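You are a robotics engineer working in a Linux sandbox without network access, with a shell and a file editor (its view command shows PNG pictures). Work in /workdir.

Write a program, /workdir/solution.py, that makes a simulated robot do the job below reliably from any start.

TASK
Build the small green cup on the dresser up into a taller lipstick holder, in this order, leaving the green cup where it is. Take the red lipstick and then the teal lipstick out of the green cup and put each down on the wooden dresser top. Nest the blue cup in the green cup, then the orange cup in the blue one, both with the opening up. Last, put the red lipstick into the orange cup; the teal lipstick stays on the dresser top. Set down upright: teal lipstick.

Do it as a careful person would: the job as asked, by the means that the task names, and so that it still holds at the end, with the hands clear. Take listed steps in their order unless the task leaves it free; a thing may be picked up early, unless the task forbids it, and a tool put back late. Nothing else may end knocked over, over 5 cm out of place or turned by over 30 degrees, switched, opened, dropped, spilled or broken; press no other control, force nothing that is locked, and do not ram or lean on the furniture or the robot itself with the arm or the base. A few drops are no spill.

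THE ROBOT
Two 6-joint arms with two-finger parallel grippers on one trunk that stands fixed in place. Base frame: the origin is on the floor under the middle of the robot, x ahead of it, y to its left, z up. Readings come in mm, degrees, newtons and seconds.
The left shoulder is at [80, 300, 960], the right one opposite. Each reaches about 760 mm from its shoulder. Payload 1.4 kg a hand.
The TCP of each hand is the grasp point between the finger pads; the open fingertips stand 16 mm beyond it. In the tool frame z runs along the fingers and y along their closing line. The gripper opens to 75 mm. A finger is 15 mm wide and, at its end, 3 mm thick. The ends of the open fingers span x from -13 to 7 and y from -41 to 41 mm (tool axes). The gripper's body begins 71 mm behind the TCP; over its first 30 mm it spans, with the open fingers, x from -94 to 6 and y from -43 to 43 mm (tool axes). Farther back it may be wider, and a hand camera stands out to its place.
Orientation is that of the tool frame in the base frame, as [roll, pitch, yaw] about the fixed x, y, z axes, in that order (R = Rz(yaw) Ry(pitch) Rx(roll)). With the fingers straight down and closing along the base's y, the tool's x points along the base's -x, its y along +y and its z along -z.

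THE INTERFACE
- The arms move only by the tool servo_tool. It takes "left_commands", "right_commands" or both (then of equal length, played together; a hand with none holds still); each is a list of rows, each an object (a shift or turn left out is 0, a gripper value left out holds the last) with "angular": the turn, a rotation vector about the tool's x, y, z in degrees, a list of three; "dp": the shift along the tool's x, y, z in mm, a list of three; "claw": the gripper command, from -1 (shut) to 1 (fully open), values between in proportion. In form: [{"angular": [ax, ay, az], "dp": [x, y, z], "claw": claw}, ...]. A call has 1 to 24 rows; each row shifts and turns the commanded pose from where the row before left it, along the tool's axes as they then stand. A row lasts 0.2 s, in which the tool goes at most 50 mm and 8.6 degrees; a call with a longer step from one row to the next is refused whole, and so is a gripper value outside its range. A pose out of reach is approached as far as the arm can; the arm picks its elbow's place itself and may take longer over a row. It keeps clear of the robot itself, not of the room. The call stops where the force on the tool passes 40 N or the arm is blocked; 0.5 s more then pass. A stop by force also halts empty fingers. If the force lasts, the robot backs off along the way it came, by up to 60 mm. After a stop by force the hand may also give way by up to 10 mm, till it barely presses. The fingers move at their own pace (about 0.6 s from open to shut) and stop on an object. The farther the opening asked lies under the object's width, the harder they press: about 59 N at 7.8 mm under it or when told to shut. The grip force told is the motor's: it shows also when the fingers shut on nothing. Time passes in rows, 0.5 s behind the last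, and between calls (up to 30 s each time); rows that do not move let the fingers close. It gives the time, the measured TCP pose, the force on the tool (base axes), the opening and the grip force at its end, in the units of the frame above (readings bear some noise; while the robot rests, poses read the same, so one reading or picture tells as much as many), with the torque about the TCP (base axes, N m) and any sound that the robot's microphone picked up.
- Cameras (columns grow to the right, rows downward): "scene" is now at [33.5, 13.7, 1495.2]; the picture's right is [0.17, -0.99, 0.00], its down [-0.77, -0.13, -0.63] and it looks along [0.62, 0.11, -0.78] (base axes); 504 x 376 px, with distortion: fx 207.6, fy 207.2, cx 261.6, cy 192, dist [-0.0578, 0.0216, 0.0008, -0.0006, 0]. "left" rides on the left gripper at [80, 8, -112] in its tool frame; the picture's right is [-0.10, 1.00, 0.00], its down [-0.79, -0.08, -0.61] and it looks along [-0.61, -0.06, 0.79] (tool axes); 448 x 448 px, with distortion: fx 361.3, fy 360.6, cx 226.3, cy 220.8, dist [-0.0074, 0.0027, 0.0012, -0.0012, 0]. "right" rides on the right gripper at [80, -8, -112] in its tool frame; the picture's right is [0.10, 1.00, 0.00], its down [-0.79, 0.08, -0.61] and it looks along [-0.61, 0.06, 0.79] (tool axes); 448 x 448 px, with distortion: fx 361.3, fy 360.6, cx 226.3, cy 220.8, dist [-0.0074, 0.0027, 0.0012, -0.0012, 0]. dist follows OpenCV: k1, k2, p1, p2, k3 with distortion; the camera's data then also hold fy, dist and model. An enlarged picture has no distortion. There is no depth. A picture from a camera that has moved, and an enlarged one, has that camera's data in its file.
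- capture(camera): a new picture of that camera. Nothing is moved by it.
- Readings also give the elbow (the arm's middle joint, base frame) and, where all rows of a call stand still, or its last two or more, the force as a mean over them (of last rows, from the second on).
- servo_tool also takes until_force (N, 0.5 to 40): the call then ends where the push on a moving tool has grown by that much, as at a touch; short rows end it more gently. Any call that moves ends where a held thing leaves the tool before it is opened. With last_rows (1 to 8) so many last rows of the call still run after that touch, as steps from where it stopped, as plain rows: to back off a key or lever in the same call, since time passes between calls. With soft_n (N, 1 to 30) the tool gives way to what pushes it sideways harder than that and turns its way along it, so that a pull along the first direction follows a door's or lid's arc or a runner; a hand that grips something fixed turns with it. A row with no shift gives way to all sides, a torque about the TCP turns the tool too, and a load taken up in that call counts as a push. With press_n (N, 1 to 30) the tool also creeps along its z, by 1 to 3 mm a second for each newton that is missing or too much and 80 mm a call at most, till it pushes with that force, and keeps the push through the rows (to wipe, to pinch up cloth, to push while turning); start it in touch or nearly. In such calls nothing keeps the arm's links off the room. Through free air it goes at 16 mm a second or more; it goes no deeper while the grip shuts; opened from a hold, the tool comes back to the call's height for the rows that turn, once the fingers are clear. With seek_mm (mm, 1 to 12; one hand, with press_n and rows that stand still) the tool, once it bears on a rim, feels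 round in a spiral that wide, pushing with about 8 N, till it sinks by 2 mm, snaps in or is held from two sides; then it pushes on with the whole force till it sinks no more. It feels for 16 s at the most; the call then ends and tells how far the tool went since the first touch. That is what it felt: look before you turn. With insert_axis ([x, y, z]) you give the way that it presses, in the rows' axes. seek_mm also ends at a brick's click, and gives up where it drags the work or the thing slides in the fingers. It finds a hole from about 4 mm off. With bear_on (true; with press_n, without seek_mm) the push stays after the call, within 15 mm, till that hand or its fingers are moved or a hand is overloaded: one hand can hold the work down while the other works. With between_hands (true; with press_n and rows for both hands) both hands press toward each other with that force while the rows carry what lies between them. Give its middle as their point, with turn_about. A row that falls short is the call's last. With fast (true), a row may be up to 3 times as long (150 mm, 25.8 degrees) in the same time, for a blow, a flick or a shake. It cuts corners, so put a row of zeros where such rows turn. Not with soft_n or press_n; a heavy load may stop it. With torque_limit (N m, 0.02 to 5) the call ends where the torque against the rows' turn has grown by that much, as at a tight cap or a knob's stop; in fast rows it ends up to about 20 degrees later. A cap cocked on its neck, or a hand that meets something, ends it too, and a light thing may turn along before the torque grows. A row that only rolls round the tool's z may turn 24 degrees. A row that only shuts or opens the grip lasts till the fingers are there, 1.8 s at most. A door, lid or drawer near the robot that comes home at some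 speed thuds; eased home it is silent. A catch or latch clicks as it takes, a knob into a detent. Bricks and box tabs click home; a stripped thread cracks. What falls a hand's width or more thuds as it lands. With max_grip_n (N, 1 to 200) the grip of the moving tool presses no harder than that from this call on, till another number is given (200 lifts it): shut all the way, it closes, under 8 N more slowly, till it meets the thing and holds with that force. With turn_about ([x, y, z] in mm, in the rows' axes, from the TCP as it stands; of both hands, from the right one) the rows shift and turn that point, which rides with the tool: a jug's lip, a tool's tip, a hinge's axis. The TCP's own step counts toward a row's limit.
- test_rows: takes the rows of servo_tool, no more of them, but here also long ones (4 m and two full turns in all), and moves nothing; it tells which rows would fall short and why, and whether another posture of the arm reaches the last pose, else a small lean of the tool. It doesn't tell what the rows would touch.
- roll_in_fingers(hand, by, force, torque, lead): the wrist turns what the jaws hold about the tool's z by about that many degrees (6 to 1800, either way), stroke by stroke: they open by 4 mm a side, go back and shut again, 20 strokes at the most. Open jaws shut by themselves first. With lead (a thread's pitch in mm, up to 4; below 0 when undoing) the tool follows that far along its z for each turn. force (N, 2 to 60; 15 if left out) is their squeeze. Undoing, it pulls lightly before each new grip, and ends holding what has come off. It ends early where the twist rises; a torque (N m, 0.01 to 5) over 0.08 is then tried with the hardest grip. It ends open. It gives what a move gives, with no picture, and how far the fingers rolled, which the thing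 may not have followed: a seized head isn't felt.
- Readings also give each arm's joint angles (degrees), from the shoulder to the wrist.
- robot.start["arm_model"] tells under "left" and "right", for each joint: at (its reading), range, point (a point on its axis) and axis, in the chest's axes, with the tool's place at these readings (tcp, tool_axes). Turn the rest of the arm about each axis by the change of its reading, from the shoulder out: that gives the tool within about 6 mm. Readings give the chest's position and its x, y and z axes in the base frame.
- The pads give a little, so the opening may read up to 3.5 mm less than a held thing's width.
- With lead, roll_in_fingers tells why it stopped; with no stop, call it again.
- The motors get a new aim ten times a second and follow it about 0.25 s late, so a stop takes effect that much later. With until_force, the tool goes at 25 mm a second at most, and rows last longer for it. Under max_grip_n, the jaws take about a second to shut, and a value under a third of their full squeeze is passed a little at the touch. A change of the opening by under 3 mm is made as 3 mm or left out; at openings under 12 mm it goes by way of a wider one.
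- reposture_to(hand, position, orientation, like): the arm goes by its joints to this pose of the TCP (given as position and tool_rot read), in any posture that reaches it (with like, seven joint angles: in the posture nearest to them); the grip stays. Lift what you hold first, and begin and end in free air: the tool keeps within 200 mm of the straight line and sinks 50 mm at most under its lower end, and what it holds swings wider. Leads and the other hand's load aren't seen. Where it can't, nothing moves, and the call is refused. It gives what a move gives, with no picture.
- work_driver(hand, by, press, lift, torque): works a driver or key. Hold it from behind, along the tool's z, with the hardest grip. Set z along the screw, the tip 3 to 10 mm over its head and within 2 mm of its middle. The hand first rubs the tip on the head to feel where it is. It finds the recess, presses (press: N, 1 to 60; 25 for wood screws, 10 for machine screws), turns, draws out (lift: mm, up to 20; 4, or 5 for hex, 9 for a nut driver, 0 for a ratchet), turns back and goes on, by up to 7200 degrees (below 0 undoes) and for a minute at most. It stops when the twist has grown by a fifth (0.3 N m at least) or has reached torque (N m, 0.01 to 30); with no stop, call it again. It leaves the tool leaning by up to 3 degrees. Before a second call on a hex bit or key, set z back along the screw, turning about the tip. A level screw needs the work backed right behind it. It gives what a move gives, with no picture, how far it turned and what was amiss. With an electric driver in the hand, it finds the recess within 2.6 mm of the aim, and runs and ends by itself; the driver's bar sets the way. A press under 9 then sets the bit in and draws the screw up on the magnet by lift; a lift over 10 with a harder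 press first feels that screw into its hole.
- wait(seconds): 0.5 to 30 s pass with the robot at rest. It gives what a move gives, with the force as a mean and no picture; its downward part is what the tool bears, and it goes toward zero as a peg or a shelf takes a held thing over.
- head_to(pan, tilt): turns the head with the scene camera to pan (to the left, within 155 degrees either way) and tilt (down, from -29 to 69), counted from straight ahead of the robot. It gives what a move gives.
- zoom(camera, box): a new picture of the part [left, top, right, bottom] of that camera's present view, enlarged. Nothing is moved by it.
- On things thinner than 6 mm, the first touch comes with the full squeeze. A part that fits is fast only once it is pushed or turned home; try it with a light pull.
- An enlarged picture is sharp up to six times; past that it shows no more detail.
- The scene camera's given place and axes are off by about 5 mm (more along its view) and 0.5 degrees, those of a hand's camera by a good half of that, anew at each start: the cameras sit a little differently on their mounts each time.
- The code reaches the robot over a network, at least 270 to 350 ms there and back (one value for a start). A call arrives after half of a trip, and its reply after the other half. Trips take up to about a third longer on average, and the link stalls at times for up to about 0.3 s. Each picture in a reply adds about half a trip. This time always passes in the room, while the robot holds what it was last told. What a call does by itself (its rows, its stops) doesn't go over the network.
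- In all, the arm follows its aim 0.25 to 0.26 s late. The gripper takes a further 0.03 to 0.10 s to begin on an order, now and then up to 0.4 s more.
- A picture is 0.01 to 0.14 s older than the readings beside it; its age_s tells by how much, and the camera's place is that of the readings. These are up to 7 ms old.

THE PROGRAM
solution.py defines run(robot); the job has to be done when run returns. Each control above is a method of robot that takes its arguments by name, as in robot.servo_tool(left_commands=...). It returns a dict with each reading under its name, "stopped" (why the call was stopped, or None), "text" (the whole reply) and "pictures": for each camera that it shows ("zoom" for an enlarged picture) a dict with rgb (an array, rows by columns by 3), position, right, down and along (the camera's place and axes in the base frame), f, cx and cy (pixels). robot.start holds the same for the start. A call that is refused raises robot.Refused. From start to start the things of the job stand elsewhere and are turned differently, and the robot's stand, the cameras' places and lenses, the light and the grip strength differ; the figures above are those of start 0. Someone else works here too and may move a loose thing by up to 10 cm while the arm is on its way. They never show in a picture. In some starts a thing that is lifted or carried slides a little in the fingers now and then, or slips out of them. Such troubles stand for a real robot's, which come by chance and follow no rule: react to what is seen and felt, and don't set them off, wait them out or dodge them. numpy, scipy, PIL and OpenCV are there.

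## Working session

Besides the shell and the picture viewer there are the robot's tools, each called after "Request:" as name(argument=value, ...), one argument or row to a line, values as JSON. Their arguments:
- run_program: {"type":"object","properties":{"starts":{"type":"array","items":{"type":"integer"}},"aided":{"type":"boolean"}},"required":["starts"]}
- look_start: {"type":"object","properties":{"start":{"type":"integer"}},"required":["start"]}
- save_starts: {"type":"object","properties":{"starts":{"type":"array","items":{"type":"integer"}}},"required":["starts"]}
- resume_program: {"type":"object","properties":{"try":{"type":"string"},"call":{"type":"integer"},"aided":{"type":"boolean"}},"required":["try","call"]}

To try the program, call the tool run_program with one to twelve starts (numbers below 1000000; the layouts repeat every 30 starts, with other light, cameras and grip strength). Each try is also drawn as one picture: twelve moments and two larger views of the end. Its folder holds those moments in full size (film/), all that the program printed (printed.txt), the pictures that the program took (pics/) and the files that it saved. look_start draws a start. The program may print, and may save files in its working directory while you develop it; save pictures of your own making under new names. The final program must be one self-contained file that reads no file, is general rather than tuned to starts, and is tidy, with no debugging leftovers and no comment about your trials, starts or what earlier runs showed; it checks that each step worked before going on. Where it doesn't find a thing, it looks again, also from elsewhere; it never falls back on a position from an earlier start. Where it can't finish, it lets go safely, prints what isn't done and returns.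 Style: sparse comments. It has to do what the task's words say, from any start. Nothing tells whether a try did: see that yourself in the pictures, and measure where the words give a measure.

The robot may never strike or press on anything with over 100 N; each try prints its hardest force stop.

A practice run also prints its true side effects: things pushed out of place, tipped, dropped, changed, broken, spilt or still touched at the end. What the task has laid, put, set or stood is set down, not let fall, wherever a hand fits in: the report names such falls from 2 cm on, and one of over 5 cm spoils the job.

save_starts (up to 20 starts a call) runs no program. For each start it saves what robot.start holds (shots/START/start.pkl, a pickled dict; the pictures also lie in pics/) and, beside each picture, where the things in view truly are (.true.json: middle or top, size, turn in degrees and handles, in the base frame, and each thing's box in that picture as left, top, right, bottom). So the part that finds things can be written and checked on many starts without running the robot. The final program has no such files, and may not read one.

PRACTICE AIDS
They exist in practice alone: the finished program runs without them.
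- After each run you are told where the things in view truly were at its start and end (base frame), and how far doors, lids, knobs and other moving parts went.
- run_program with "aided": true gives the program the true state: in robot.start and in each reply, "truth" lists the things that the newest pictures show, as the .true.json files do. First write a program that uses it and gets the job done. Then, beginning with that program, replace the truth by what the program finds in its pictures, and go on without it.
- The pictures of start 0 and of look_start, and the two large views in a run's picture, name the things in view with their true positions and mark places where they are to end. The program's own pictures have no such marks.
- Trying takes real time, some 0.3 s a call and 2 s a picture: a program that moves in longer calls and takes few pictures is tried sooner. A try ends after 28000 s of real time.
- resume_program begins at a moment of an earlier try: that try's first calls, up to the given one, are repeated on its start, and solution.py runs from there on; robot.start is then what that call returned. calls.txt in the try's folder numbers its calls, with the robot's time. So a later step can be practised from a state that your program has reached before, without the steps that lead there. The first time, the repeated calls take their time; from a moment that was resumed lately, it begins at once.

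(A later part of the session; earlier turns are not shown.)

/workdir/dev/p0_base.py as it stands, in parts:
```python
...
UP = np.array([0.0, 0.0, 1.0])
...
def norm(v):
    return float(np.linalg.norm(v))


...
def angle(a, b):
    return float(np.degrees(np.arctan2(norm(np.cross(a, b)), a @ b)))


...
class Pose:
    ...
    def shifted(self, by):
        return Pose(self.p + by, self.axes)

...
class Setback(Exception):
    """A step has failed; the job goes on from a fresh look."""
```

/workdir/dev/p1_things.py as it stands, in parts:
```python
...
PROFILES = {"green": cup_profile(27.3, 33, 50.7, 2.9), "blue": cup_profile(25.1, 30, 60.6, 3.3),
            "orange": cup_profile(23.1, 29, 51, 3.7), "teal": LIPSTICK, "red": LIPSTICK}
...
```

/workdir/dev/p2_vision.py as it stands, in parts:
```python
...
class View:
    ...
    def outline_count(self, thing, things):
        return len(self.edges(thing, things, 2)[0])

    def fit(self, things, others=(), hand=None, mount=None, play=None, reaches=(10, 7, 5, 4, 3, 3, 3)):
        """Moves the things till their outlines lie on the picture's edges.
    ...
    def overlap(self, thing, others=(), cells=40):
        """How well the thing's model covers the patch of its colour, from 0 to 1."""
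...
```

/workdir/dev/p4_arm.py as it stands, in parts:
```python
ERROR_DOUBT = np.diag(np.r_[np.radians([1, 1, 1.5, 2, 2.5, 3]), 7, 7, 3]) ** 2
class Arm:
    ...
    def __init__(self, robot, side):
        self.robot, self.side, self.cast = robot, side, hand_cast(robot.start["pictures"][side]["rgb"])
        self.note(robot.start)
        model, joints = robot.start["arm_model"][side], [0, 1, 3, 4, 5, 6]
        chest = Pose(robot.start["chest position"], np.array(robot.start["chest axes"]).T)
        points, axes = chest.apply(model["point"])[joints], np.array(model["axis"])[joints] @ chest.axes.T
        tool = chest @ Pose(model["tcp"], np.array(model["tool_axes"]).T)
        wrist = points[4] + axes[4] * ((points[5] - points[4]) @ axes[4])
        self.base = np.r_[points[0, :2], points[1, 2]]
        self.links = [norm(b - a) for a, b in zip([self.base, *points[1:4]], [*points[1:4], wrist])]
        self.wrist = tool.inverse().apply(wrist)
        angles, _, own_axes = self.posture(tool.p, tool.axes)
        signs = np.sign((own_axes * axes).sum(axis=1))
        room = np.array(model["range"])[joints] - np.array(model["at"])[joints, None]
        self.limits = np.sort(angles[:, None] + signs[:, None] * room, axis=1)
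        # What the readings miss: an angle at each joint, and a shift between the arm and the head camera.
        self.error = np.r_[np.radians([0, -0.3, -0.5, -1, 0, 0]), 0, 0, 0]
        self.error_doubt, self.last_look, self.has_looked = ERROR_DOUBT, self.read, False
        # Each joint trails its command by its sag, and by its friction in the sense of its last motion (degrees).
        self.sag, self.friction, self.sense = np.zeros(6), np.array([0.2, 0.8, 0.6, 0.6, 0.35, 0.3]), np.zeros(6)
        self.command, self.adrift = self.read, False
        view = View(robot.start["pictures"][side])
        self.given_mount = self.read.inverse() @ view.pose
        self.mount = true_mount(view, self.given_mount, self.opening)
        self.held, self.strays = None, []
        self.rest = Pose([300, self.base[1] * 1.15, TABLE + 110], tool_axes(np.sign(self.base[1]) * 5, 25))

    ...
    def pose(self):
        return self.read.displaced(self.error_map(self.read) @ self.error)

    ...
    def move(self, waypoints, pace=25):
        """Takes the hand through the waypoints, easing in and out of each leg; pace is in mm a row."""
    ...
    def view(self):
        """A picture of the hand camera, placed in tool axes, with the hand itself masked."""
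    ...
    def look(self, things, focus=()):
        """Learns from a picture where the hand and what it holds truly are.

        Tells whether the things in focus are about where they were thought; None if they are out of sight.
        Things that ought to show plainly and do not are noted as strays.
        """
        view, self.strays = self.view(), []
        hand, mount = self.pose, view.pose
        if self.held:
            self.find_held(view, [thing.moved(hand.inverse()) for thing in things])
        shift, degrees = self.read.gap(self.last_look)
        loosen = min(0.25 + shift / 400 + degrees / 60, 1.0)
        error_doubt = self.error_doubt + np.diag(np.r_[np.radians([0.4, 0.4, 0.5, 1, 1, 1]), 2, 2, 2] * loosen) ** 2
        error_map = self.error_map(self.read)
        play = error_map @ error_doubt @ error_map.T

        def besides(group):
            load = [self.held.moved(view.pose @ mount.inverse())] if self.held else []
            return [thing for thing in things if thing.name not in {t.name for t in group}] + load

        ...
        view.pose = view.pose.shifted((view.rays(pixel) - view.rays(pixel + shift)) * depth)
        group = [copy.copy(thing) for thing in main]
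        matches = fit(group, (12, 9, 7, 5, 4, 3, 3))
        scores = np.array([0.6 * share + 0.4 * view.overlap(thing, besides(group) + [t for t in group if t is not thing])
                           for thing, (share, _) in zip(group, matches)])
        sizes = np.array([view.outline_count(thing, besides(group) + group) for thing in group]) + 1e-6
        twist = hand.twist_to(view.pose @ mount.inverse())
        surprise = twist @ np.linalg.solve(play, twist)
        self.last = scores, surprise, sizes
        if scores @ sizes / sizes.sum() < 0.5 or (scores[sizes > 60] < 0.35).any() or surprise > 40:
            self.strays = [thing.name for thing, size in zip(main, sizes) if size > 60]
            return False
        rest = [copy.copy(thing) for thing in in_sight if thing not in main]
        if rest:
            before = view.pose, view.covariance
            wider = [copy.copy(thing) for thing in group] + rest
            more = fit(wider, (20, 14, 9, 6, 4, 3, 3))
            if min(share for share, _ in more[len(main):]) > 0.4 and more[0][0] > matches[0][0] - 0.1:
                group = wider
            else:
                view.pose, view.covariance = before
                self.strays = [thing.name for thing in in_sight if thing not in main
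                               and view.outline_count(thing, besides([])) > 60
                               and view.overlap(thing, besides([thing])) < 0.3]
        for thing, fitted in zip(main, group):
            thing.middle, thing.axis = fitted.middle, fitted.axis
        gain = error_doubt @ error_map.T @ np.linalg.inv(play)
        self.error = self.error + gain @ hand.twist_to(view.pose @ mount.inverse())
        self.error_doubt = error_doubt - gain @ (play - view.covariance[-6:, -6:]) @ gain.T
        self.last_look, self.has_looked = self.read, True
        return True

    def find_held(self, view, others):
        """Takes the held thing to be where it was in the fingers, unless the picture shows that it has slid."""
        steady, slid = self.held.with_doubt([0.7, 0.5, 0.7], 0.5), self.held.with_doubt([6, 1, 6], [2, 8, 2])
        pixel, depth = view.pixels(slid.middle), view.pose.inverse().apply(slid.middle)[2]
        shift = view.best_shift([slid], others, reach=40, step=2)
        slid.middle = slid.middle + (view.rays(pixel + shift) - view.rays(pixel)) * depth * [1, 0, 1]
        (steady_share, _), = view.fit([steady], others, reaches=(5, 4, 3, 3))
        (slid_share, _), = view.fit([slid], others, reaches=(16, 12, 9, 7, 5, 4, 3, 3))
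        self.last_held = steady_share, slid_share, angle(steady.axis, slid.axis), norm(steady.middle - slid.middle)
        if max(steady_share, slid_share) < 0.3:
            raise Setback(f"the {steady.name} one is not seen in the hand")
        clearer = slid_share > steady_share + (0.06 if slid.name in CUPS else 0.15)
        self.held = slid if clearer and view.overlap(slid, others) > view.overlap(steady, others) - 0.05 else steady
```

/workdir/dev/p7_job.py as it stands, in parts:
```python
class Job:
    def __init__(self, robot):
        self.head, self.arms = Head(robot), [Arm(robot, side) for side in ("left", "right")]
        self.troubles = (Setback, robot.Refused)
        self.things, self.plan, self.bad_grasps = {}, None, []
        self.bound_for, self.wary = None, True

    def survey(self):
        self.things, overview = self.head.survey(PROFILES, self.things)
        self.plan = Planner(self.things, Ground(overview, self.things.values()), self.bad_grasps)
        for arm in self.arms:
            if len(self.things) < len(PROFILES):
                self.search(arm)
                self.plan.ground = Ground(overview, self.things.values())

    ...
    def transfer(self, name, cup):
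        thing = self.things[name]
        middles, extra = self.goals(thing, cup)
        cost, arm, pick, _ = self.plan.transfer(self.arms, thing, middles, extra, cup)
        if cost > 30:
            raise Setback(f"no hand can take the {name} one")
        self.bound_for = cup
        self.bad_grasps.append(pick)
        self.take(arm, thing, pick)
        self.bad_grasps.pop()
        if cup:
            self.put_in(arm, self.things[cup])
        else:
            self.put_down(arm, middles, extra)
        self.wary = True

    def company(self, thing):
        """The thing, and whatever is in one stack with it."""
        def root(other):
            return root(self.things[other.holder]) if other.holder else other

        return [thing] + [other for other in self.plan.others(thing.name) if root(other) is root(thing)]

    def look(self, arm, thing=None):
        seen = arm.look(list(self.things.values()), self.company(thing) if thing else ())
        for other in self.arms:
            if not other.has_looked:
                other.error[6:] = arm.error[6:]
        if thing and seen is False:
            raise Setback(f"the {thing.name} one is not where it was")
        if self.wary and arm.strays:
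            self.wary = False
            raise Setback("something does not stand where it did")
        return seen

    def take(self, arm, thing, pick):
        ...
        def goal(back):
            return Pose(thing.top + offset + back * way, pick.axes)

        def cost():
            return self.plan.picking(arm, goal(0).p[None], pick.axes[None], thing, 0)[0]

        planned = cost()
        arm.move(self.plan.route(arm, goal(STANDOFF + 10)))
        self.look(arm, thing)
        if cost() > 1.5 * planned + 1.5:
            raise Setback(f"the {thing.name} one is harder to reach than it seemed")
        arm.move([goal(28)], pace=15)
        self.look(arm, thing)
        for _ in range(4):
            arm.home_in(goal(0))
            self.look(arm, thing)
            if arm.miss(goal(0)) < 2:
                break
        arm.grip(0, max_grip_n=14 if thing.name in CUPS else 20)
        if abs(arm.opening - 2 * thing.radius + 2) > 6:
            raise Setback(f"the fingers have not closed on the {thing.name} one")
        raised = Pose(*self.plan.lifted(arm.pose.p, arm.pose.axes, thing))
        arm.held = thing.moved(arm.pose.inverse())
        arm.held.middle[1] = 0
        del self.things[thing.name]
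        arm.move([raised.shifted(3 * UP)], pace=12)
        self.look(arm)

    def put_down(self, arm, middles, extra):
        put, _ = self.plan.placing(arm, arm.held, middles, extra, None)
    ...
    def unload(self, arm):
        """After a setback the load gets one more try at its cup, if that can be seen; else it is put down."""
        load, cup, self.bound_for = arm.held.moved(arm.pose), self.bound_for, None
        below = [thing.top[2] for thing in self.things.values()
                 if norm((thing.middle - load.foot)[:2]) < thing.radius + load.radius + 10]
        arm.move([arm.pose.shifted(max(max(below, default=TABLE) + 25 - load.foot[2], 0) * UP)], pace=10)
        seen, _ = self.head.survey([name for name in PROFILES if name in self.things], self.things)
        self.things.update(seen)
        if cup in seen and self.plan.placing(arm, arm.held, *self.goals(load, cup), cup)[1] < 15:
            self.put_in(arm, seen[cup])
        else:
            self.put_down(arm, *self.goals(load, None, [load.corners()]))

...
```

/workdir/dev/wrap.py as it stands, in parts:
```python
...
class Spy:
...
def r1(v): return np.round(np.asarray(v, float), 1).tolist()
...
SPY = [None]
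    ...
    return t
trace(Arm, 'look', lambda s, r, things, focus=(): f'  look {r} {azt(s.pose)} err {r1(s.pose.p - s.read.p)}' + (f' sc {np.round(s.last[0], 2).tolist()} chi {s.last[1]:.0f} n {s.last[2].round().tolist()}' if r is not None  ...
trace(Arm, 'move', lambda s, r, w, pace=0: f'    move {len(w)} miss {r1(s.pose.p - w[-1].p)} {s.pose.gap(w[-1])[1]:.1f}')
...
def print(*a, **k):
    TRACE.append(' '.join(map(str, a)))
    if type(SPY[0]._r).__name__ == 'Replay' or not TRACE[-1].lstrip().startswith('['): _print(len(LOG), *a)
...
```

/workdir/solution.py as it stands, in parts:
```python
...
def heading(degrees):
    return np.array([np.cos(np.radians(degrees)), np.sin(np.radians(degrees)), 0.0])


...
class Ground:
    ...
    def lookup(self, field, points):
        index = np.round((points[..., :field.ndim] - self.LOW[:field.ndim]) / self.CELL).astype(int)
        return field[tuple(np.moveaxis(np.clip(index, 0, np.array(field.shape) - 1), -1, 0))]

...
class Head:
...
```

```bash
cd /workdir/dev; mkdir -p bak_020; cp p[0-9]_*.py wrap.py inject.py bak_020/
python3 - <<'EOF'
import re
def sub(path, old, new):
    s = open(path).read(); assert s.count(old) == 1, (path, old, s.count(old)); open(path, 'w').write(s.replace(old, new))
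sub('p4_arm.py', "        self.last = scores, surprise, sizes\n", "")
sub('p4_arm.py', "        self.last_held = steady_share, slid_share, angle(steady.axis, slid.axis), norm(steady.middle - slid.middle)\n", "")
sub('p4_arm.py', """        self.error_doubt, self.last_look, self.has_looked = ERROR_DOUBT, self.read, False
""", """        self.error_doubt, self.trusted_error = ERROR_DOUBT, self.error.copy()
        self.last_look, self.has_looked = self.read, False
""")
sub('p4_arm.py', """        Things that ought to show plainly and do not are noted as strays.
        \"\"\"
        view, self.strays = self.view(), []
""", """        The arm is puzzled if another thing ought to show plainly and does not, or if the hand seems far off.
        \"\"\"
        view, self.puzzled = self.view(), False
""")
sub('p4_arm.py', "        self.held, self.strays = None, []\n", "        self.held, self.puzzled = None, False\n")
sub('p4_arm.py', """            self.strays = [thing.name for thing, size in zip(main, sizes) if size > 60]
""", """            self.puzzled = sizes.max() > 60
""")
sub('p4_arm.py', """                self.strays = [thing.name for thing in in_sight if thing not in main
                               and view.outline_count(thing, besides([])) > 60
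                               and view.overlap(thing, besides([thing])) < 0.3]
""", """                self.puzzled = any(view.outline_count(thing, besides([])) > 60
                                   and view.overlap(thing, besides([thing])) < 0.3
                                   for thing in in_sight if thing not in main)
""")
sub('p4_arm.py', """        self.last_look, self.has_looked = self.read, True
""", """        self.puzzled |= norm(self.pose.p - hand.p) > (12 if self.has_looked else 16)
        self.last_look, self.has_looked = self.read, True
""")
sub('p7_job.py', """        self.troubles = (Setback, robot.Refused)
""", """        self.troubles = (Setback, robot.Refused, ValueError, cv2.error)
""")
sub('p7_job.py', """    def survey(self):
        self.things, overview = self.head.survey(PROFILES, self.things)
""", """    def recheck(self, names):
        \"\"\"Looks with the head. If a thing has moved, what the hand cameras lately learnt from it is void.\"\"\"
        seen, overview = self.head.survey(names, self.things)
        moved = any(norm((thing.middle - self.things[name].middle)[:2]) > 9
                    for name, thing in seen.items() if name in self.things and not thing.holder)
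        for arm in self.arms:
            if moved:
                arm.error, arm.error_doubt = arm.trusted_error, ERROR_DOUBT
            arm.trusted_error = arm.error.copy()
        return seen, overview

    def survey(self):
        self.things, overview = self.recheck(PROFILES)
""")
sub('p7_job.py', """        seen, _ = self.head.survey([name for name in PROFILES if name in self.things], self.things)
""", """        seen, _ = self.recheck([name for name in PROFILES if name in self.things])
""")
sub('p7_job.py', """        if self.wary and arm.strays:
            self.wary = False
            raise Setback("something does not stand where it did")
""", """        if self.wary and arm.puzzled:
            self.wary = False
            raise Setback("something may have been moved")
""")
sub('p7_job.py', """        self.bad_grasps.append(pick)
        self.take(arm, thing, pick)
        self.bad_grasps.pop()
""", """        self.take(arm, thing, pick)
""")
sub('p7_job.py', """        self.look(arm, thing)
        if cost() > 1.5 * planned + 1.5:
""", """        self.look(arm, thing)
        self.bad_grasps.append(pick)
        if cost() > 1.5 * planned + 1.5:
""")
sub('p7_job.py', """        arm.move([raised.shifted(3 * UP)], pace=12)
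        self.look(arm)
""", """        arm.move([raised.shifted(3 * UP)], pace=12)
        self.look(arm)
        self.bad_grasps.pop()
""")
sub('wrap.py', "(f' STRAYS {s.strays}' if s.strays else '')", "(' PUZZLED' if s.puzzled else '')")
EOF
grep -n "bad_grasps\|strays\|\.rgb" p[0-9]_*.py; python3 -m pyflakes --version; python3 -m vulture --version
```

```text
p2_vision.py:48:        self.rgb, self.size = rgb, np.array(rgb.shape[1::-1])
p6_plan.py:43:    def __init__(self, things, ground, bad_grasps):
p6_plan.py:44:        self.things, self.ground, self.bad_grasps = things, ground, bad_grasps
p6_plan.py:110:        for bad in self.bad_grasps:
p7_job.py:5:        self.things, self.plan, self.bad_grasps = {}, None, []
p7_job.py:21:        self.plan = Planner(self.things, Ground(overview, self.things.values()), self.bad_grasps)
p7_job.py:109:        self.bad_grasps.append(pick)
p7_job.py:128:        self.bad_grasps.pop()
python3.13: No module named pyflakes
python3.13: No module named vulture
```

```bash
cd /workdir/dev
python3 - <<'EOF'
def sub(path, old, new):
    s = open(path).read(); assert s.count(old) == 1, (path, old, s.count(old)); open(path, 'w').write(s.replace(old, new))
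sub('p7_job.py', """        self.bad_grasps.append(pick)
        if cost()""", """        if cost()""")
sub('p7_job.py', """        self.look(arm)
        self.bad_grasps.pop()
""", """        self.look(arm)
""")
sub('p7_job.py', """        self.take(arm, thing, pick)
""", """        self.bad_grasps.append(pick)
        self.take(arm, thing, pick)
        self.bad_grasps.pop()
""")
sub('p7_job.py', """            self.wary = False
            raise Setback("something may""", """            self.wary = False
            self.bad_grasps.clear()
            raise Setback("something may""")
sub('p2_vision.py', "        self.rgb, self.size = rgb, np.array(rgb.shape[1::-1])\n", "        self.size = np.array(rgb.shape[1::-1])\n")
EOF
cat > lib.sh <<'EOF'
#!/bin/bash
# library with the debugging hooks that wrap.py reads
cd /workdir/dev
cat p[0-9]_*.py | sed -e 's/^\(        \)surprise = twist @ .*/&\n\1self.last = scores, surprise, sizes/' \
  -e 's/^\(        \)(slid_share, _), = view.fit.*/&\n\1self.last_held = steady_share, slid_share, angle(steady.axis, slid.axis), norm(steady.middle - slid.middle)/' \
  -e 's/^\(        \)self.size = np.array(rgb.shape.*/&\n\1self.rgb = rgb/'
EOF
cat > mk.sh <<'EOF'
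#!/bin/bash
cd /workdir/dev
if [ "$1" = final ]; then cat p[0-9]_*.py > ../solution.py; else (bash lib.sh; cat wrap.py) > ../solution.py; fi
python3 -m py_compile ../solution.py && wc -l ../solution.py
EOF
cat > mki.sh <<'EOF'
cd /workdir/dev; (bash lib.sh; cat wrap.py; sed "s/@MODE@/$1/" inject.py) > ../solution.py; python3 -m py_compile ../solution.py; cp ../solution.py sol_$2.py
EOF
cat > inject.py <<'EOF'


# ---- dev only: wrong beliefs and blind spots, to exercise the recovery code
def inject(robot):
    key = int(abs(robot.start['left_position'][0] * 10 + robot.start['right_position'][1] * 70 + robot.start['left_position'][2] * 130))
    rng = np.random.default_rng(key)
    MODE = '@MODE@'
    steps = sorted(rng.choice(5, 3, replace=False)) if MODE == 'move' else []
    transfer0 = Job.transfer
    def transfer(job, name, cup):
        order = [('red', None), ('teal', None), ('blue', 'green'), ('orange', 'blue'), ('red', 'orange')]
        step = order.index((name, cup)) if (name, cup) in order else -1
        if step in steps:
            steps.remove(step)
            victim = job.things[cup if cup and rng.random() < 0.35 else name]
            group = job.company(victim)
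            for _ in range(200):
                by = heading(rng.uniform(0, 360)) * rng.uniform(12, 45)
                at = victim.middle + by
                if job.plan.ground.lookup(job.plan.ground.bare, at) > 35 and at[0] < 700 and all(t in group or norm((t.middle - at)[:2]) > 75 for t in job.things.values()): break
            else: by = np.zeros(3)
            for t in group: t.middle = t.middle + by
            print('INJECT belief of', [t.name for t in group], 'off by', r1(by), 'in step', name, cup)
        return transfer0(job, name, cup)
    Job.transfer = transfer
    if MODE == 'blind':
        survey0, count = Head.survey, [0]
        at, victim = [(1, 'blue'), (1, 'orange'), (3, 'teal'), (3, 'red'), (2, 'blue'), (4, 'orange')][key % 6]
        def survey(head, names, expected):
            count[0] += 1
            seen, overview = survey0(head, names, expected)
            if count[0] == at:
                print('INJECT head blind to', victim, r1(seen.pop(victim).middle))
            return seen, overview
        Head.survey = survey
_run2 = run
def run(robot):
    SPY[0] = Spy(robot); inject(robot); _run2(robot)
EOF
bash mki.sh move 021; grep -c "self.last = \|self.last_held = " ../solution.py; cat t33.py
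```

```text
2
# things that moved between surveys without having been carried
import re,sys,glob,numpy as np
for f in sorted(glob.glob('/workdir/runs/'+sys.argv[1]+'*/trace.txt')):
    prev={}; out=[]; low=1; n=0
    for line in open(f):
        if '] survey' in line:
            now={m[0]:(m[1],np.array(eval(m[2])),float(m[3]),float(m[4])) for m in re.findall(r'(\w+):(\w+)(\[.*?\])/(\d+)/([\d.]+)',line)}
                low=min(low,v[3])
                if k in prev and np.linalg.norm((v[1]-prev[k])[:2])>5: out.append(f"{line.split()[0]}{k} {(v[1]-prev[k]).round().tolist()} lean {v[2]:.0f}")
            prev={k:v[1] for k,v in now.items()}; last=now
        m=re.search(r'took (\w+)',line)
        if m: took=m[1]; n+=1
        m=re.search(r'let go at (\[.*?\])',line)
        if m: prev[took]=np.array(eval(m[1]))
        if 'Looking again' in line or 'Not done' in line or 'Error' in line: out.append(line.strip()[:90])
    print(f.split('/')[-2][4:],n,f'low {low:.2f}',' '.join(f'{k[0]}<{v[0][0]}/{v[2]:.0f}' for k,v in last.items()),out[:9])
```

Request:
run_program(
  starts=[3,4,5,10,13,16],
)

```text
start 3: the program ran to its end; ended at 317 s after 173 calls; force stops 0; side effects: none; picture: runs/021_start3/film.png
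truly, at the start (base frame, mm): dosing cup middle [555.0, 155.0, 870.0], turned 112.0 degrees; stacking cup middle [604.0, 45.0, 865.0], turned 24.0 degrees; stacking cup middle [563.0, -79.0, 865.0], turned -41.0 degrees; hairbrush middle [560.0, -348.0, 854.0], turned -10.0 degrees; face cloth middle [580.0, 371.0, 846.0], its own corners [[496.0, 427.0, 843.0], [496.0, 423.0, 849.0], [673.0, 399.0, 849.0], [673.0, 403.0, 843.0]], 53% lying open; lid middle [599.0, 56.0, 897.0], turned 24.0 degrees; face cloth middle [580.0, 581.0, 846.0], its own corners [[484.0, 613.0, 843.0], [485.0, 610.0, 849.0], [662.0, 633.0, 849.0], [661.0, 636.0, 843.0]], 53% lying open; lid middle [609.0, 35.0, 897.0], turned 24.0 degrees; dresser left top drawer middle [674.0, 467.0, 723.0], slid to 0.0 (shut 0.0, open 335.0); hair dryer middle [807.0, -238.0, 876.0], turned -90.0 degrees; dresser middle top drawer middle [674.0, -100.0, 723.0], slid to 0.0 (shut 0.0, open 335.0); bottle steriliser middle [797.0, 291.0, 945.0], turned -102.0 degrees; hot towel cabinet door middle [689.0, 578.0, 981.0], turned to 0.0 degrees (shut 0.0, open 110.0); bottle steriliser lid middle [798.0, 290.0, 1058.0], turned to -0.0 degrees (shut 0.0, open 100.0); clip-in hair piece middle [572.0, -703.0, 841.0], its own corners [[537.0, -590.0, 841.0], [530.0, -811.0, 841.0], [600.0, -816.0, 842.0], [607.0, -595.0, 841.0]], 100% lying open; dresser left second drawer middle [672.0, 467.0, 577.0], slid to 0.0 (shut 0.0, open 335.0)
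truly, at the end (base frame, mm): dressing counter top [580.0, -100.0, 840.0], turned -90.0 degrees; lipstick middle [657.0, -40.0, 874.0], turned 18.0 degrees; dosing cup middle [604.0, 43.0, 894.0], turned 104.0 degrees; stacking cup middle [605.0, 42.0, 865.0], turned 25.0 degrees; stacking cup middle [604.0, 43.0, 925.0], turned -37.0 degrees; hairbrush middle [560.0, -348.0, 854.0], turned -10.0 degrees; face cloth middle [580.0, 371.0, 846.0], its own corners [[496.0, 427.0, 843.0], [496.0, 423.0, 849.0], [673.0, 399.0, 849.0], [673.0, 403.0, 843.0]], 53% lying open; face cloth middle [580.0, 581.0, 846.0], its own corners [[484.0, 613.0, 843.0], [485.0, 610.0, 849.0], [662.0, 633.0, 849.0], [661.0, 636.0, 843.0]], 53% lying open; lid middle [601.0, 43.0, 957.0], turned 49.0 degrees; hot towel cabinet switch middle [696.0, 470.0, 867.0], turned to -0.0 degrees (shut 0.0, open 18.0)
truly, parts that move: dresser left top drawer slides from 0 (shut) to 335 (open) mm: 0 at the start, 0 to 0 on the way, 0 at the end; dresser middle top drawer slides from 0 (shut) to 335 (open) mm: 0 at the start, 0 to 0 on the way, 0 at the end; hot towel cabinet door turns from 0 (shut) to 110 (open) degrees: 0 at the start, 0 to 0 on the way, 0 at the end; bottle steriliser lid turns from 0 (shut) to 100 (open) degrees: -0 at the start, -0 to -0 on the way, -0 at the end; dresser left second drawer slides from 0 (shut) to 335 (open) mm: 0 at the start, 0 to 0 on the way, 0 at the end; hot towel cabinet switch turns from 0 (shut) to 18 (open) degrees: -0 at the start, -0 to -0 on the way, -0 at the end; steriliser button slides from 0 (shut) to 3 (open) mm: -0 at the start, -0 to -0 on the way, -0 at the end; bottle warmer button slides from 0 (shut) to 3 (open) mm: -0 at the start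, -0 to -0 on the way, -0 at the end
9 INJECT belief of ['red', 'green', 'teal'] off by [9.7, -24.5, 0.0] in step red None
11 Looking again: something may have been moved.
102 INJECT belief of ['orange'] off by [8.2, 35.0, 0.0] in step orange blue
104 Looking again: something may have been moved.
135 INJECT belief of ['red'] off by [27.2, 11.6, 0.0] in step red orange
137 Looking again: something may have been moved.

start 4: the program ran to its end; ended at 330 s after 187 calls; force stops 0; side effects: none; picture: runs/021_start4/film.png
truly, at the start (base frame, mm): dressing counter top [580.0, -50.0, 840.0], turned -90.0 degrees; dosing cup middle [546.0, 276.0, 870.0], turned 49.0 degrees; stacking cup middle [586.0, 109.0, 865.0], turned 30.0 degrees; stacking cup middle [543.0, -91.0, 865.0], turned -49.0 degrees; hairbrush middle [560.0, -298.0, 854.0], turned -10.0 degrees; face cloth middle [580.0, 421.0, 846.0], its own corners [[496.0, 477.0, 843.0], [496.0, 473.0, 849.0], [673.0, 449.0, 849.0], [673.0, 453.0, 843.0]], 53% lying open; lid middle [580.0, 119.0, 897.0], turned 30.0 degrees; lid middle [592.0, 99.0, 897.0], turned 30.0 degrees; dresser left top drawer middle [674.0, 517.0, 723.0], slid to 0.0 (shut 0.0, open 335.0); hair dryer middle [807.0, -188.0, 876.0], turned -90.0 degrees; clip-in hair piece middle [572.0, -653.0, 841.0], its own corners [[537.0, -540.0, 841.0], [530.0, -761.0, 841.0], [600.0, -766.0, 842.0], [607.0, -545.0, 841.0]], 100% lying open; bottle steriliser middle [797.0, 341.0, 945.0], turned -102.0 degrees; dresser middle top drawer middle [674.0, -50.0, 723.0], slid to 0.0 (shut 0.0, open 335.0); straightener arm middle [787.0, -500.0, 889.0], turned to -0.0 degrees (shut 0.0, open 8.0); heat-proof mat middle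 [785.0, -500.0, 842.0], turned -90.0 degrees; bottle steriliser lid middle [798.0, 340.0, 1058.0], turned to -0.0 degrees (shut 0.0, open 100.0)
truly, at the end (base frame, mm): dressing counter top [580.0, -50.0, 840.0], turned -90.0 degrees; lipstick middle [642.0, 15.0, 874.0], turned 24.0 degrees; dosing cup middle [583.0, 108.0, 894.0], turned 35.0 degrees; stacking cup middle [583.0, 108.0, 865.0], turned 31.0 degrees; stacking cup middle [583.0, 108.0, 925.0], turned -35.0 degrees; hairbrush middle [560.0, -298.0, 854.0], turned -10.0 degrees; face cloth middle [580.0, 421.0, 846.0], its own corners [[496.0, 477.0, 843.0], [496.0, 473.0, 849.0], [673.0, 449.0, 849.0], [673.0, 453.0, 843.0]], 53% lying open; lid middle [581.0, 107.0, 957.0], turned 55.0 degrees; face cloth middle [580.0, 631.0, 846.0], its own corners [[484.0, 663.0, 843.0], [485.0, 660.0, 849.0], [662.0, 683.0, 849.0], [661.0, 686.0, 843.0]], 53% lying open; clip-in hair piece middle [572.0, -653.0, 841.0], its own corners [[537.0, -540.0, 841.0], [530.0, -761.0, 841.0], [600.0, -766.0, 842.0], [607.0, -545.0, 841.0]], 100% lying open
truly, parts that move: dresser left top drawer slides from 0 (shut) to 335 (open) mm: 0 at the start, 0 to 0 on the way, 0 at the end; dresser middle top drawer slides from 0 (shut) to 335 (open) mm: 0 at the start, 0 to 0 on the way, 0 at the end; straightener arm turns from 0 (shut) to 8 (open) degrees: -0 at the start, -0 to -0 on the way, -0 at the end; bottle steriliser lid turns from 0 (shut) to 100 (open) degrees: -0 at the start, -0 to -0 on the way, -0 at the end; dresser right top drawer slides from 0 (shut) to 335 (open) mm: 0 at the start, 0 to 0 on the way, 0 at the end; steriliser button slides from 0 (shut) to 3 (open) mm: -0 at the start, -0 to -0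 on the way, -0 at the end; hot towel cabinet switch turns from 0 (shut) to 18 (open) degrees: -0 at the start, -0 to -0 on the way, -0 at the end; bottle warmer button slides from 0 (shut) to 3 (open) mm: -0 at the start, -0 to -0 on the way, -0 at the end
9 INJECT belief of ['red', 'green', 'teal'] off by [0.9, -30.5, 0.0] in step red None
11 Looking again: something may have been moved.
48 INJECT belief of ['teal', 'green'] off by [-9.7, -22.0, 0.0] in step teal None
50 Looking again: something may have been moved.
115 INJECT belief of ['orange'] off by [22.2, -22.5, 0.0] in step orange blue
117 Looking again: the orange one is not where it was.

start 5: the program ran to its end; ended at 338 s after 193 calls; force stops 0; side effects: none; picture: runs/021_start5/film.png
truly, at the start (base frame, mm): dressing counter top [530.0, -100.0, 840.0], turned -90.0 degrees; dosing cup middle [483.0, 94.0, 870.0], turned -18.0 degrees; stacking cup middle [483.0, -34.0, 865.0], turned -85.0 degrees; stacking cup middle [512.0, -129.0, 865.0], turned -69.0 degrees; hairbrush middle [510.0, -348.0, 854.0], turned -10.0 degrees; face cloth middle [530.0, 371.0, 846.0], its own corners [[446.0, 427.0, 843.0], [446.0, 423.0, 849.0], [623.0, 399.0, 849.0], [623.0, 403.0, 843.0]], 53% lying open; lid middle [472.0, -35.0, 897.0], turned -85.0 degrees; lid middle [494.0, -33.0, 897.0], turned -85.0 degrees; face cloth middle [530.0, 581.0, 846.0], its own corners [[434.0, 613.0, 843.0], [435.0, 610.0, 849.0], [612.0, 633.0, 849.0], [611.0, 636.0, 843.0]], 53% lying open; dresser left top drawer middle [624.0, 467.0, 723.0], slid to 0.0 (shut 0.0, open 335.0); hair dryer middle [757.0, -238.0, 876.0], turned -90.0 degrees; dresser middle top drawer middle [624.0, -100.0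, 723.0], slid to 0.0 (shut 0.0, open 335.0); bottle steriliser middle [747.0, 291.0, 945.0], turned -102.0 degrees; hot towel cabinet door middle [639.0, 578.0, 981.0], turned to 0.0 degrees (shut 0.0, open 110.0); bottle steriliser lid middle [748.0, 290.0, 1058.0], turned to -0.0 degrees (shut 0.0, open 100.0); dresser left second drawer middle [622.0, 467.0, 577.0], slid to 0.0 (shut 0.0, open 335.0)
truly, at the end (base frame, mm): lipstick middle [481.0, -37.0, 940.0], turned -76.0 degrees; dressing counter top [530.0, -100.0, 840.0], turned -90.0 degrees; lipstick middle [597.0, -129.0, 874.0], turned -100.0 degrees; dosing cup middle [484.0, -34.0, 894.0], turned -25.0 degrees; stacking cup middle [484.0, -33.0, 865.0], turned -85.0 degrees; stacking cup middle [484.0, -35.0, 925.0], turned -61.0 degrees; hairbrush middle [510.0, -348.0, 854.0], turned -10.0 degrees; face cloth middle [530.0, 371.0, 846.0], its own corners [[446.0, 427.0, 843.0], [446.0, 423.0, 849.0], [623.0, 399.0, 849.0], [623.0, 403.0, 843.0]], 53% lying open; face cloth middle [530.0, 581.0, 846.0], its own corners [[434.0, 613.0, 843.0], [435.0, 610.0, 849.0], [612.0, 633.0, 849.0], [611.0, 636.0, 843.0]], 53% lying open; lid middle [481.0, -37.0, 956.0], turned -76.0 degrees; lid middle [597.0, -129.0, 891.0], turned -100.0 degrees; hot towel cabinet door middle [639.0, 578.0, 981.0], turned to 0.0 degrees (shut 0.0, open 110.0); dresser left top drawer middle [624.0, 467.0, 723.0], slid to 0.0 (shut 0.0, open 335.0); clip-in hair piece middle [522.0, -703.0, 841.0], its own corners [[487.0, -590.0, 841.0], [480.0, -811.0, 841.0], [550.0, -816.0, 842.0], [557.0, -595.0, 841.0]], 100% lying open; hair dryer middle [757.0, -238.0, 876.0], turned -90.0 degrees
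truly, parts that move: dresser left top drawer slides from 0 (shut) to 335 (open) mm: 0 at the start, 0 to 0 on the way, 0 at the end; dresser middle top drawer slides from 0 (shut) to 335 (open) mm: 0 at the start, 0 to 0 on the way, 0 at the end; hot towel cabinet door turns from 0 (shut) to 110 (open) degrees: 0 at the start, 0 to 0 on the way, 0 at the end; bottle steriliser lid turns from 0 (shut) to 100 (open) degrees: -0 at the start, -0 to -0 on the way, -0 at the end; dresser left second drawer slides from 0 (shut) to 335 (open) mm: 0 at the start, 0 to 0 on the way, 0 at the end; straightener arm turns from 0 (shut) to 8 (open) degrees: -0 at the start, -0 to -0 on the way, -0 at the end; dresser middle second drawer slides from 0 (shut) to 335 (open) mm: 0 at the start, 0 to 0 on the way, 0 at the end; steriliser button slides from 0 (shut) to 3 (open) mm: -0 at the start, -0 to -0 on the way, -0 at the end
8 INJECT belief of ['red', 'green', 'teal'] off by [16.0, 5.7, 0.0] in step red None
10 Looking again: something may have been moved.
45 INJECT belief of ['teal', 'green'] off by [18.4, -13.7, 0.0] in step teal None
47 Looking again: something may have been moved.
151 INJECT belief of ['red'] off by [24.2, 16.7, 0.0] in step red orange
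153 Looking again: the red one is not where it was.

start 10: the program ran to its end; ended at 350 s after 191 calls; force stops 0; side effects: none; picture: runs/021_start10/film.png
truly, at the start (base frame, mm): dressing counter top [580.0, -100.0, 840.0], turned -90.0 degrees; dosing cup middle [548.0, 231.0, 870.0], turned -174.0 degrees; stacking cup middle [537.0, 130.0, 865.0], turned -45.0 degrees; stacking cup middle [527.0, -129.0, 865.0], turned 11.0 degrees; hairbrush middle [560.0, -348.0, 854.0], turned -10.0 degrees; face cloth middle [580.0, 371.0, 846.0], its own corners [[496.0, 427.0, 843.0], [496.0, 423.0, 849.0], [673.0, 399.0, 849.0], [673.0, 403.0, 843.0]], 53% lying open; lid middle [545.0, 138.0, 897.0], turned -45.0 degrees; lid middle [529.0, 122.0, 897.0], turned -45.0 degrees; face cloth middle [580.0, 581.0, 846.0], its own corners [[484.0, 613.0, 843.0], [485.0, 610.0, 849.0], [662.0, 633.0, 849.0], [661.0, 636.0, 843.0]], 53% lying open; dresser left top drawer middle [674.0, 467.0, 723.0], slid to 0.0 (shut 0.0, open 335.0); hair dryer middle [807.0, -238.0, 876.0], turned -90.0 degrees; dresser middle top drawer middle [674.0, -100.0, 723.0], slid to 0.0 (shut 0.0, open 335.0); bottle steriliser middle [797.0, 291.0, 945.0], turned -102.0 degrees; hot towel cabinet door middle [689.0, 578.0, 981.0], turned to 0.0 degrees (shut 0.0, open 110.0); bottle steriliser lid middle [798.0, 290.0, 1058.0], turned to -0.0 degrees (shut 0.0, open 100.0); dresser left second drawer middle [672.0, 467.0, 577.0], slid to 0.0 (shut 0.0, open 335.0)
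truly, at the end (base frame, mm): lipstick middle [534.0, 132.0, 940.0], turned -90.0 degrees; dressing counter top [580.0, -100.0, 840.0], turned -90.0 degrees; lipstick middle [618.0, 60.0, 874.0], turned -51.0 degrees; dosing cup middle [536.0, 131.0, 894.0], turned 171.0 degrees; stacking cup middle [537.0, 131.0, 865.0], turned -44.0 degrees; stacking cup middle [536.0, 132.0, 925.0], turned 29.0 degrees; hairbrush middle [560.0, -348.0, 854.0], turned -10.0 degrees; face cloth middle [580.0, 371.0, 846.0], its own corners [[496.0, 427.0, 843.0], [496.0, 423.0, 849.0], [673.0, 399.0, 849.0], [673.0, 403.0, 843.0]], 53% lying open; lid middle [533.0, 132.0, 956.0], turned -90.0 degrees; face cloth middle [580.0, 581.0, 846.0], its own corners [[484.0, 613.0, 843.0], [485.0, 610.0, 849.0], [662.0, 633.0, 849.0], [661.0, 636.0, 843.0]], 53% lying open; lid middle [618.0, 60.0, 891.0], turned -51.0 degrees; hot towel cabinet switch middle [696.0, 470.0, 867.0], turned to -0.0 degrees (shut 0.0, open 18.0)
truly, parts that move: dresser left top drawer slides from 0 (shut) to 335 (open) mm: 0 at the start, 0 to 0 on the way, 0 at the end; dresser middle top drawer slides from 0 (shut) to 335 (open) mm: 0 at the start, 0 to 0 on the way, 0 at the end; hot towel cabinet door turns from 0 (shut) to 110 (open) degrees: 0 at the start, 0 to 0 on the way, 0 at the end; bottle steriliser lid turns from 0 (shut) to 100 (open) degrees: -0 at the start, -0 to -0 on the way, -0 at the end; dresser left second drawer slides from 0 (shut) to 335 (open) mm: 0 at the start, 0 to 0 on the way, 0 at the end; hot towel cabinet switch turns from 0 (shut) to 18 (open) degrees: -0 at the start, -0 to -0 on the way, -0 at the end; steriliser button slides from 0 (shut) to 3 (open) mm: -0 at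 the start, -0 to -0 on the way, -0 at the end; bottle warmer button slides from 0 (shut) to 3 (open) mm: -0 at the start, -0 to -0 on the way, -0 at the end
9 INJECT belief of ['red', 'green', 'teal'] off by [1.0, 13.5, 0.0] in step red None
11 Looking again: something may have been moved.
44 INJECT belief of ['teal', 'green'] off by [11.8, 12.3, 0.0] in step teal None
46 Looking again: something may have been moved.
111 INJECT belief of ['orange'] off by [21.6, -7.0, 0.0] in step orange blue
113 Looking again: the orange one is not where it was.
124 Looking again: something may have been moved.

start 13: the program ran to its end; ended at 330 s after 169 calls; force stops 0; side effects: none; picture: runs/021_start13/film.png
truly, at the start (base frame, mm): dressing counter top [630.0, -100.0, 840.0], turned -90.0 degrees; dosing cup middle [679.0, 233.0, 870.0], turned -97.0 degrees; stacking cup middle [688.0, -8.0, 865.0], turned 19.0 degrees; stacking cup middle [596.0, -197.0, 865.0], turned 5.0 degrees; hairbrush middle [610.0, -348.0, 854.0], turned -10.0 degrees; face cloth middle [630.0, 371.0, 846.0], its own corners [[546.0, 427.0, 843.0], [546.0, 423.0, 849.0], [723.0, 399.0, 849.0], [723.0, 403.0, 843.0]], 53% lying open; face cloth middle [630.0, 581.0, 846.0], its own corners [[534.0, 613.0, 843.0], [535.0, 610.0, 849.0], [712.0, 633.0, 849.0], [711.0, 636.0, 843.0]], 53% lying open; dresser left top drawer middle [724.0, 467.0, 723.0], slid to 0.0 (shut 0.0, open 335.0); lid middle [692.0, -19.0, 897.0], turned 19.0 degrees; lid middle [684.0, 3.0, 897.0], turned 19.0 degrees; dresser middle top drawer middle [724.0, -100.0, 723.0], slid to 0.0 (shut 0.0, open 335.0); hair dryer middle [857.0, -238.0, 876.0], turned -90.0 degrees; bottle steriliser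 middle [847.0, 291.0, 945.0], turned -102.0 degrees
truly, at the end (base frame, mm): dressing counter top [630.0, -100.0, 840.0], turned -90.0 degrees; lipstick middle [723.0, -129.0, 874.0], turned -3.0 degrees; dosing cup middle [685.0, -8.0, 894.0], turned -120.0 degrees; stacking cup middle [686.0, -8.0, 865.0], turned 18.0 degrees; stacking cup middle [684.0, -8.0, 925.0], turned 22.0 degrees; hairbrush middle [610.0, -348.0, 854.0], turned -10.0 degrees; face cloth middle [630.0, 371.0, 846.0], its own corners [[546.0, 427.0, 843.0], [546.0, 423.0, 849.0], [723.0, 399.0, 849.0], [723.0, 403.0, 843.0]], 53% lying open; face cloth middle [630.0, 581.0, 846.0], its own corners [[534.0, 613.0, 843.0], [535.0, 610.0, 849.0], [712.0, 633.0, 849.0], [711.0, 636.0, 843.0]], 53% lying open
truly, parts that move: dresser left top drawer slides from 0 (shut) to 335 (open) mm: 0 at the start, 0 to 0 on the way, 0 at the end; dresser middle top drawer slides from 0 (shut) to 335 (open) mm: 0 at the start, 0 to 0 on the way, 0 at the end; bottle steriliser lid turns from 0 (shut) to 100 (open) degrees: -0 at the start, -0 to -0 on the way, -0 at the end; dresser middle second drawer slides from 0 (shut) to 335 (open) mm: 0 at the start, 0 to 0 on the way, 0 at the end; steriliser button slides from 0 (shut) to 3 (open) mm: -0 at the start, -0 to -0 on the way, -0 at the end; bottle warmer button slides from 0 (shut) to 3 (open) mm: -0 at the start, -0 to -0 on the way, -0 at the end; hot towel cabinet switch turns from 0 (shut) to 18 (open) degrees: -0 at the start, -0 to -0 on the way, -0 at the end; hair dryer switch turns from 0 (shut) to 18 (open) degrees: -0 at the start, -0 to -0 on the way, -0 at the end
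9 INJECT belief of ['red', 'green', 'teal'] off by [-16.4, -29.7, 0.0] in step red None
11 Looking again: something may have been moved.
45 INJECT belief of ['teal', 'green'] off by [-15.6, 3.3, 0.0] in step teal None
47 Looking again: something may have been moved.
141 INJECT belief of ['red'] off by [9.0, 8.7, 0.0] in step red orange

start 16: the program ran to its end; ended at 361 s after 190 calls; force stops 0; side effects: none; picture: runs/021_start16/film.png
truly, at the start (base frame, mm): dressing counter top [630.0, -50.0, 840.0], turned -90.0 degrees; dosing cup middle [659.0, 191.0, 870.0], turned 175.0 degrees; stacking cup middle [657.0, 59.0, 865.0], turned -6.0 degrees; stacking cup middle [638.0, -72.0, 865.0], turned -139.0 degrees; hairbrush middle [610.0, -298.0, 854.0], turned -10.0 degrees; face cloth middle [630.0, 421.0, 846.0], its own corners [[546.0, 477.0, 843.0], [546.0, 473.0, 849.0], [723.0, 449.0, 849.0], [723.0, 453.0, 843.0]], 53% lying open; lid middle [658.0, 70.0, 897.0], turned -6.0 degrees; lid middle [656.0, 48.0, 897.0], turned -6.0 degrees; hot towel cabinet switch middle [746.0, 520.0, 867.0], turned to -0.0 degrees (shut 0.0, open 18.0); dresser left top drawer middle [724.0, 517.0, 723.0], slid to 0.0 (shut 0.0, open 335.0); hair dryer middle [857.0, -188.0, 876.0], turned -90.0 degrees; dresser middle top drawer middle [724.0, -50.0, 723.0], slid to 0.0 (shut 0.0, open 335.0)
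truly, at the end (base frame, mm): dressing counter top [630.0, -50.0, 840.0], turned -90.0 degrees; lipstick middle [713.0, -109.0, 874.0], turned -22.0 degrees; dosing cup middle [655.0, 62.0, 894.0], turned 168.0 degrees; stacking cup middle [657.0, 62.0, 865.0], turned -7.0 degrees; stacking cup middle [653.0, 61.0, 930.0], turned -146.0 degrees; hairbrush middle [610.0, -298.0, 854.0], turned -10.0 degrees; face cloth middle [630.0, 421.0, 846.0], its own corners [[546.0, 477.0, 843.0], [546.0, 473.0, 849.0], [723.0, 449.0, 849.0], [723.0, 453.0, 843.0]], 53% lying open; lid middle [648.0, 62.0, 961.0], turned 48.0 degrees; face cloth middle [630.0, 631.0, 846.0], its own corners [[534.0, 663.0, 843.0], [535.0, 660.0, 849.0], [712.0, 683.0, 849.0], [711.0, 686.0, 843.0]], 53% lying open
truly, parts that move: hot towel cabinet switch turns from 0 (shut) to 18 (open) degrees: -0 at the start, -0 to -0 on the way, -0 at the end; dresser left top drawer slides from 0 (shut) to 335 (open) mm: 0 at the start, 0 to 0 on the way, 0 at the end; dresser middle top drawer slides from 0 (shut) to 335 (open) mm: 0 at the start, 0 to 0 on the way, 0 at the end; steriliser button slides from 0 (shut) to 3 (open) mm: -0 at the start, -0 to -0 on the way, -0 at the end; bottle warmer button slides from 0 (shut) to 3 (open) mm: -0 at the start, -0 to -0 on the way, -0 at the end; bottle steriliser lid turns from 0 (shut) to 100 (open) degrees: -0 at the start, -0 to -0 on the way, -0 at the end; hair dryer switch turns from 0 (shut) to 18 (open) degrees: -0 at the start, -0 to -0 on the way, -0 at the end; dresser middle second drawer slides from 0 (shut) to 335 (open) mm: 0 at the start, 0 to 0 on the way, 0 at the end
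9 INJECT belief of ['red', 'green', 'teal'] off by [23.6, -11.4, 0.0] in step red None
11 Looking again: something may have been moved.
53 INJECT belief of ['teal', 'green'] off by [17.7, 19.2, 0.0] in step teal None
55 Looking again: something may have been moved.
155 INJECT belief of ['red'] off by [-39.9, -15.4, 0.0] in step red orange
157 Looking again: the red one is not where it was.
```

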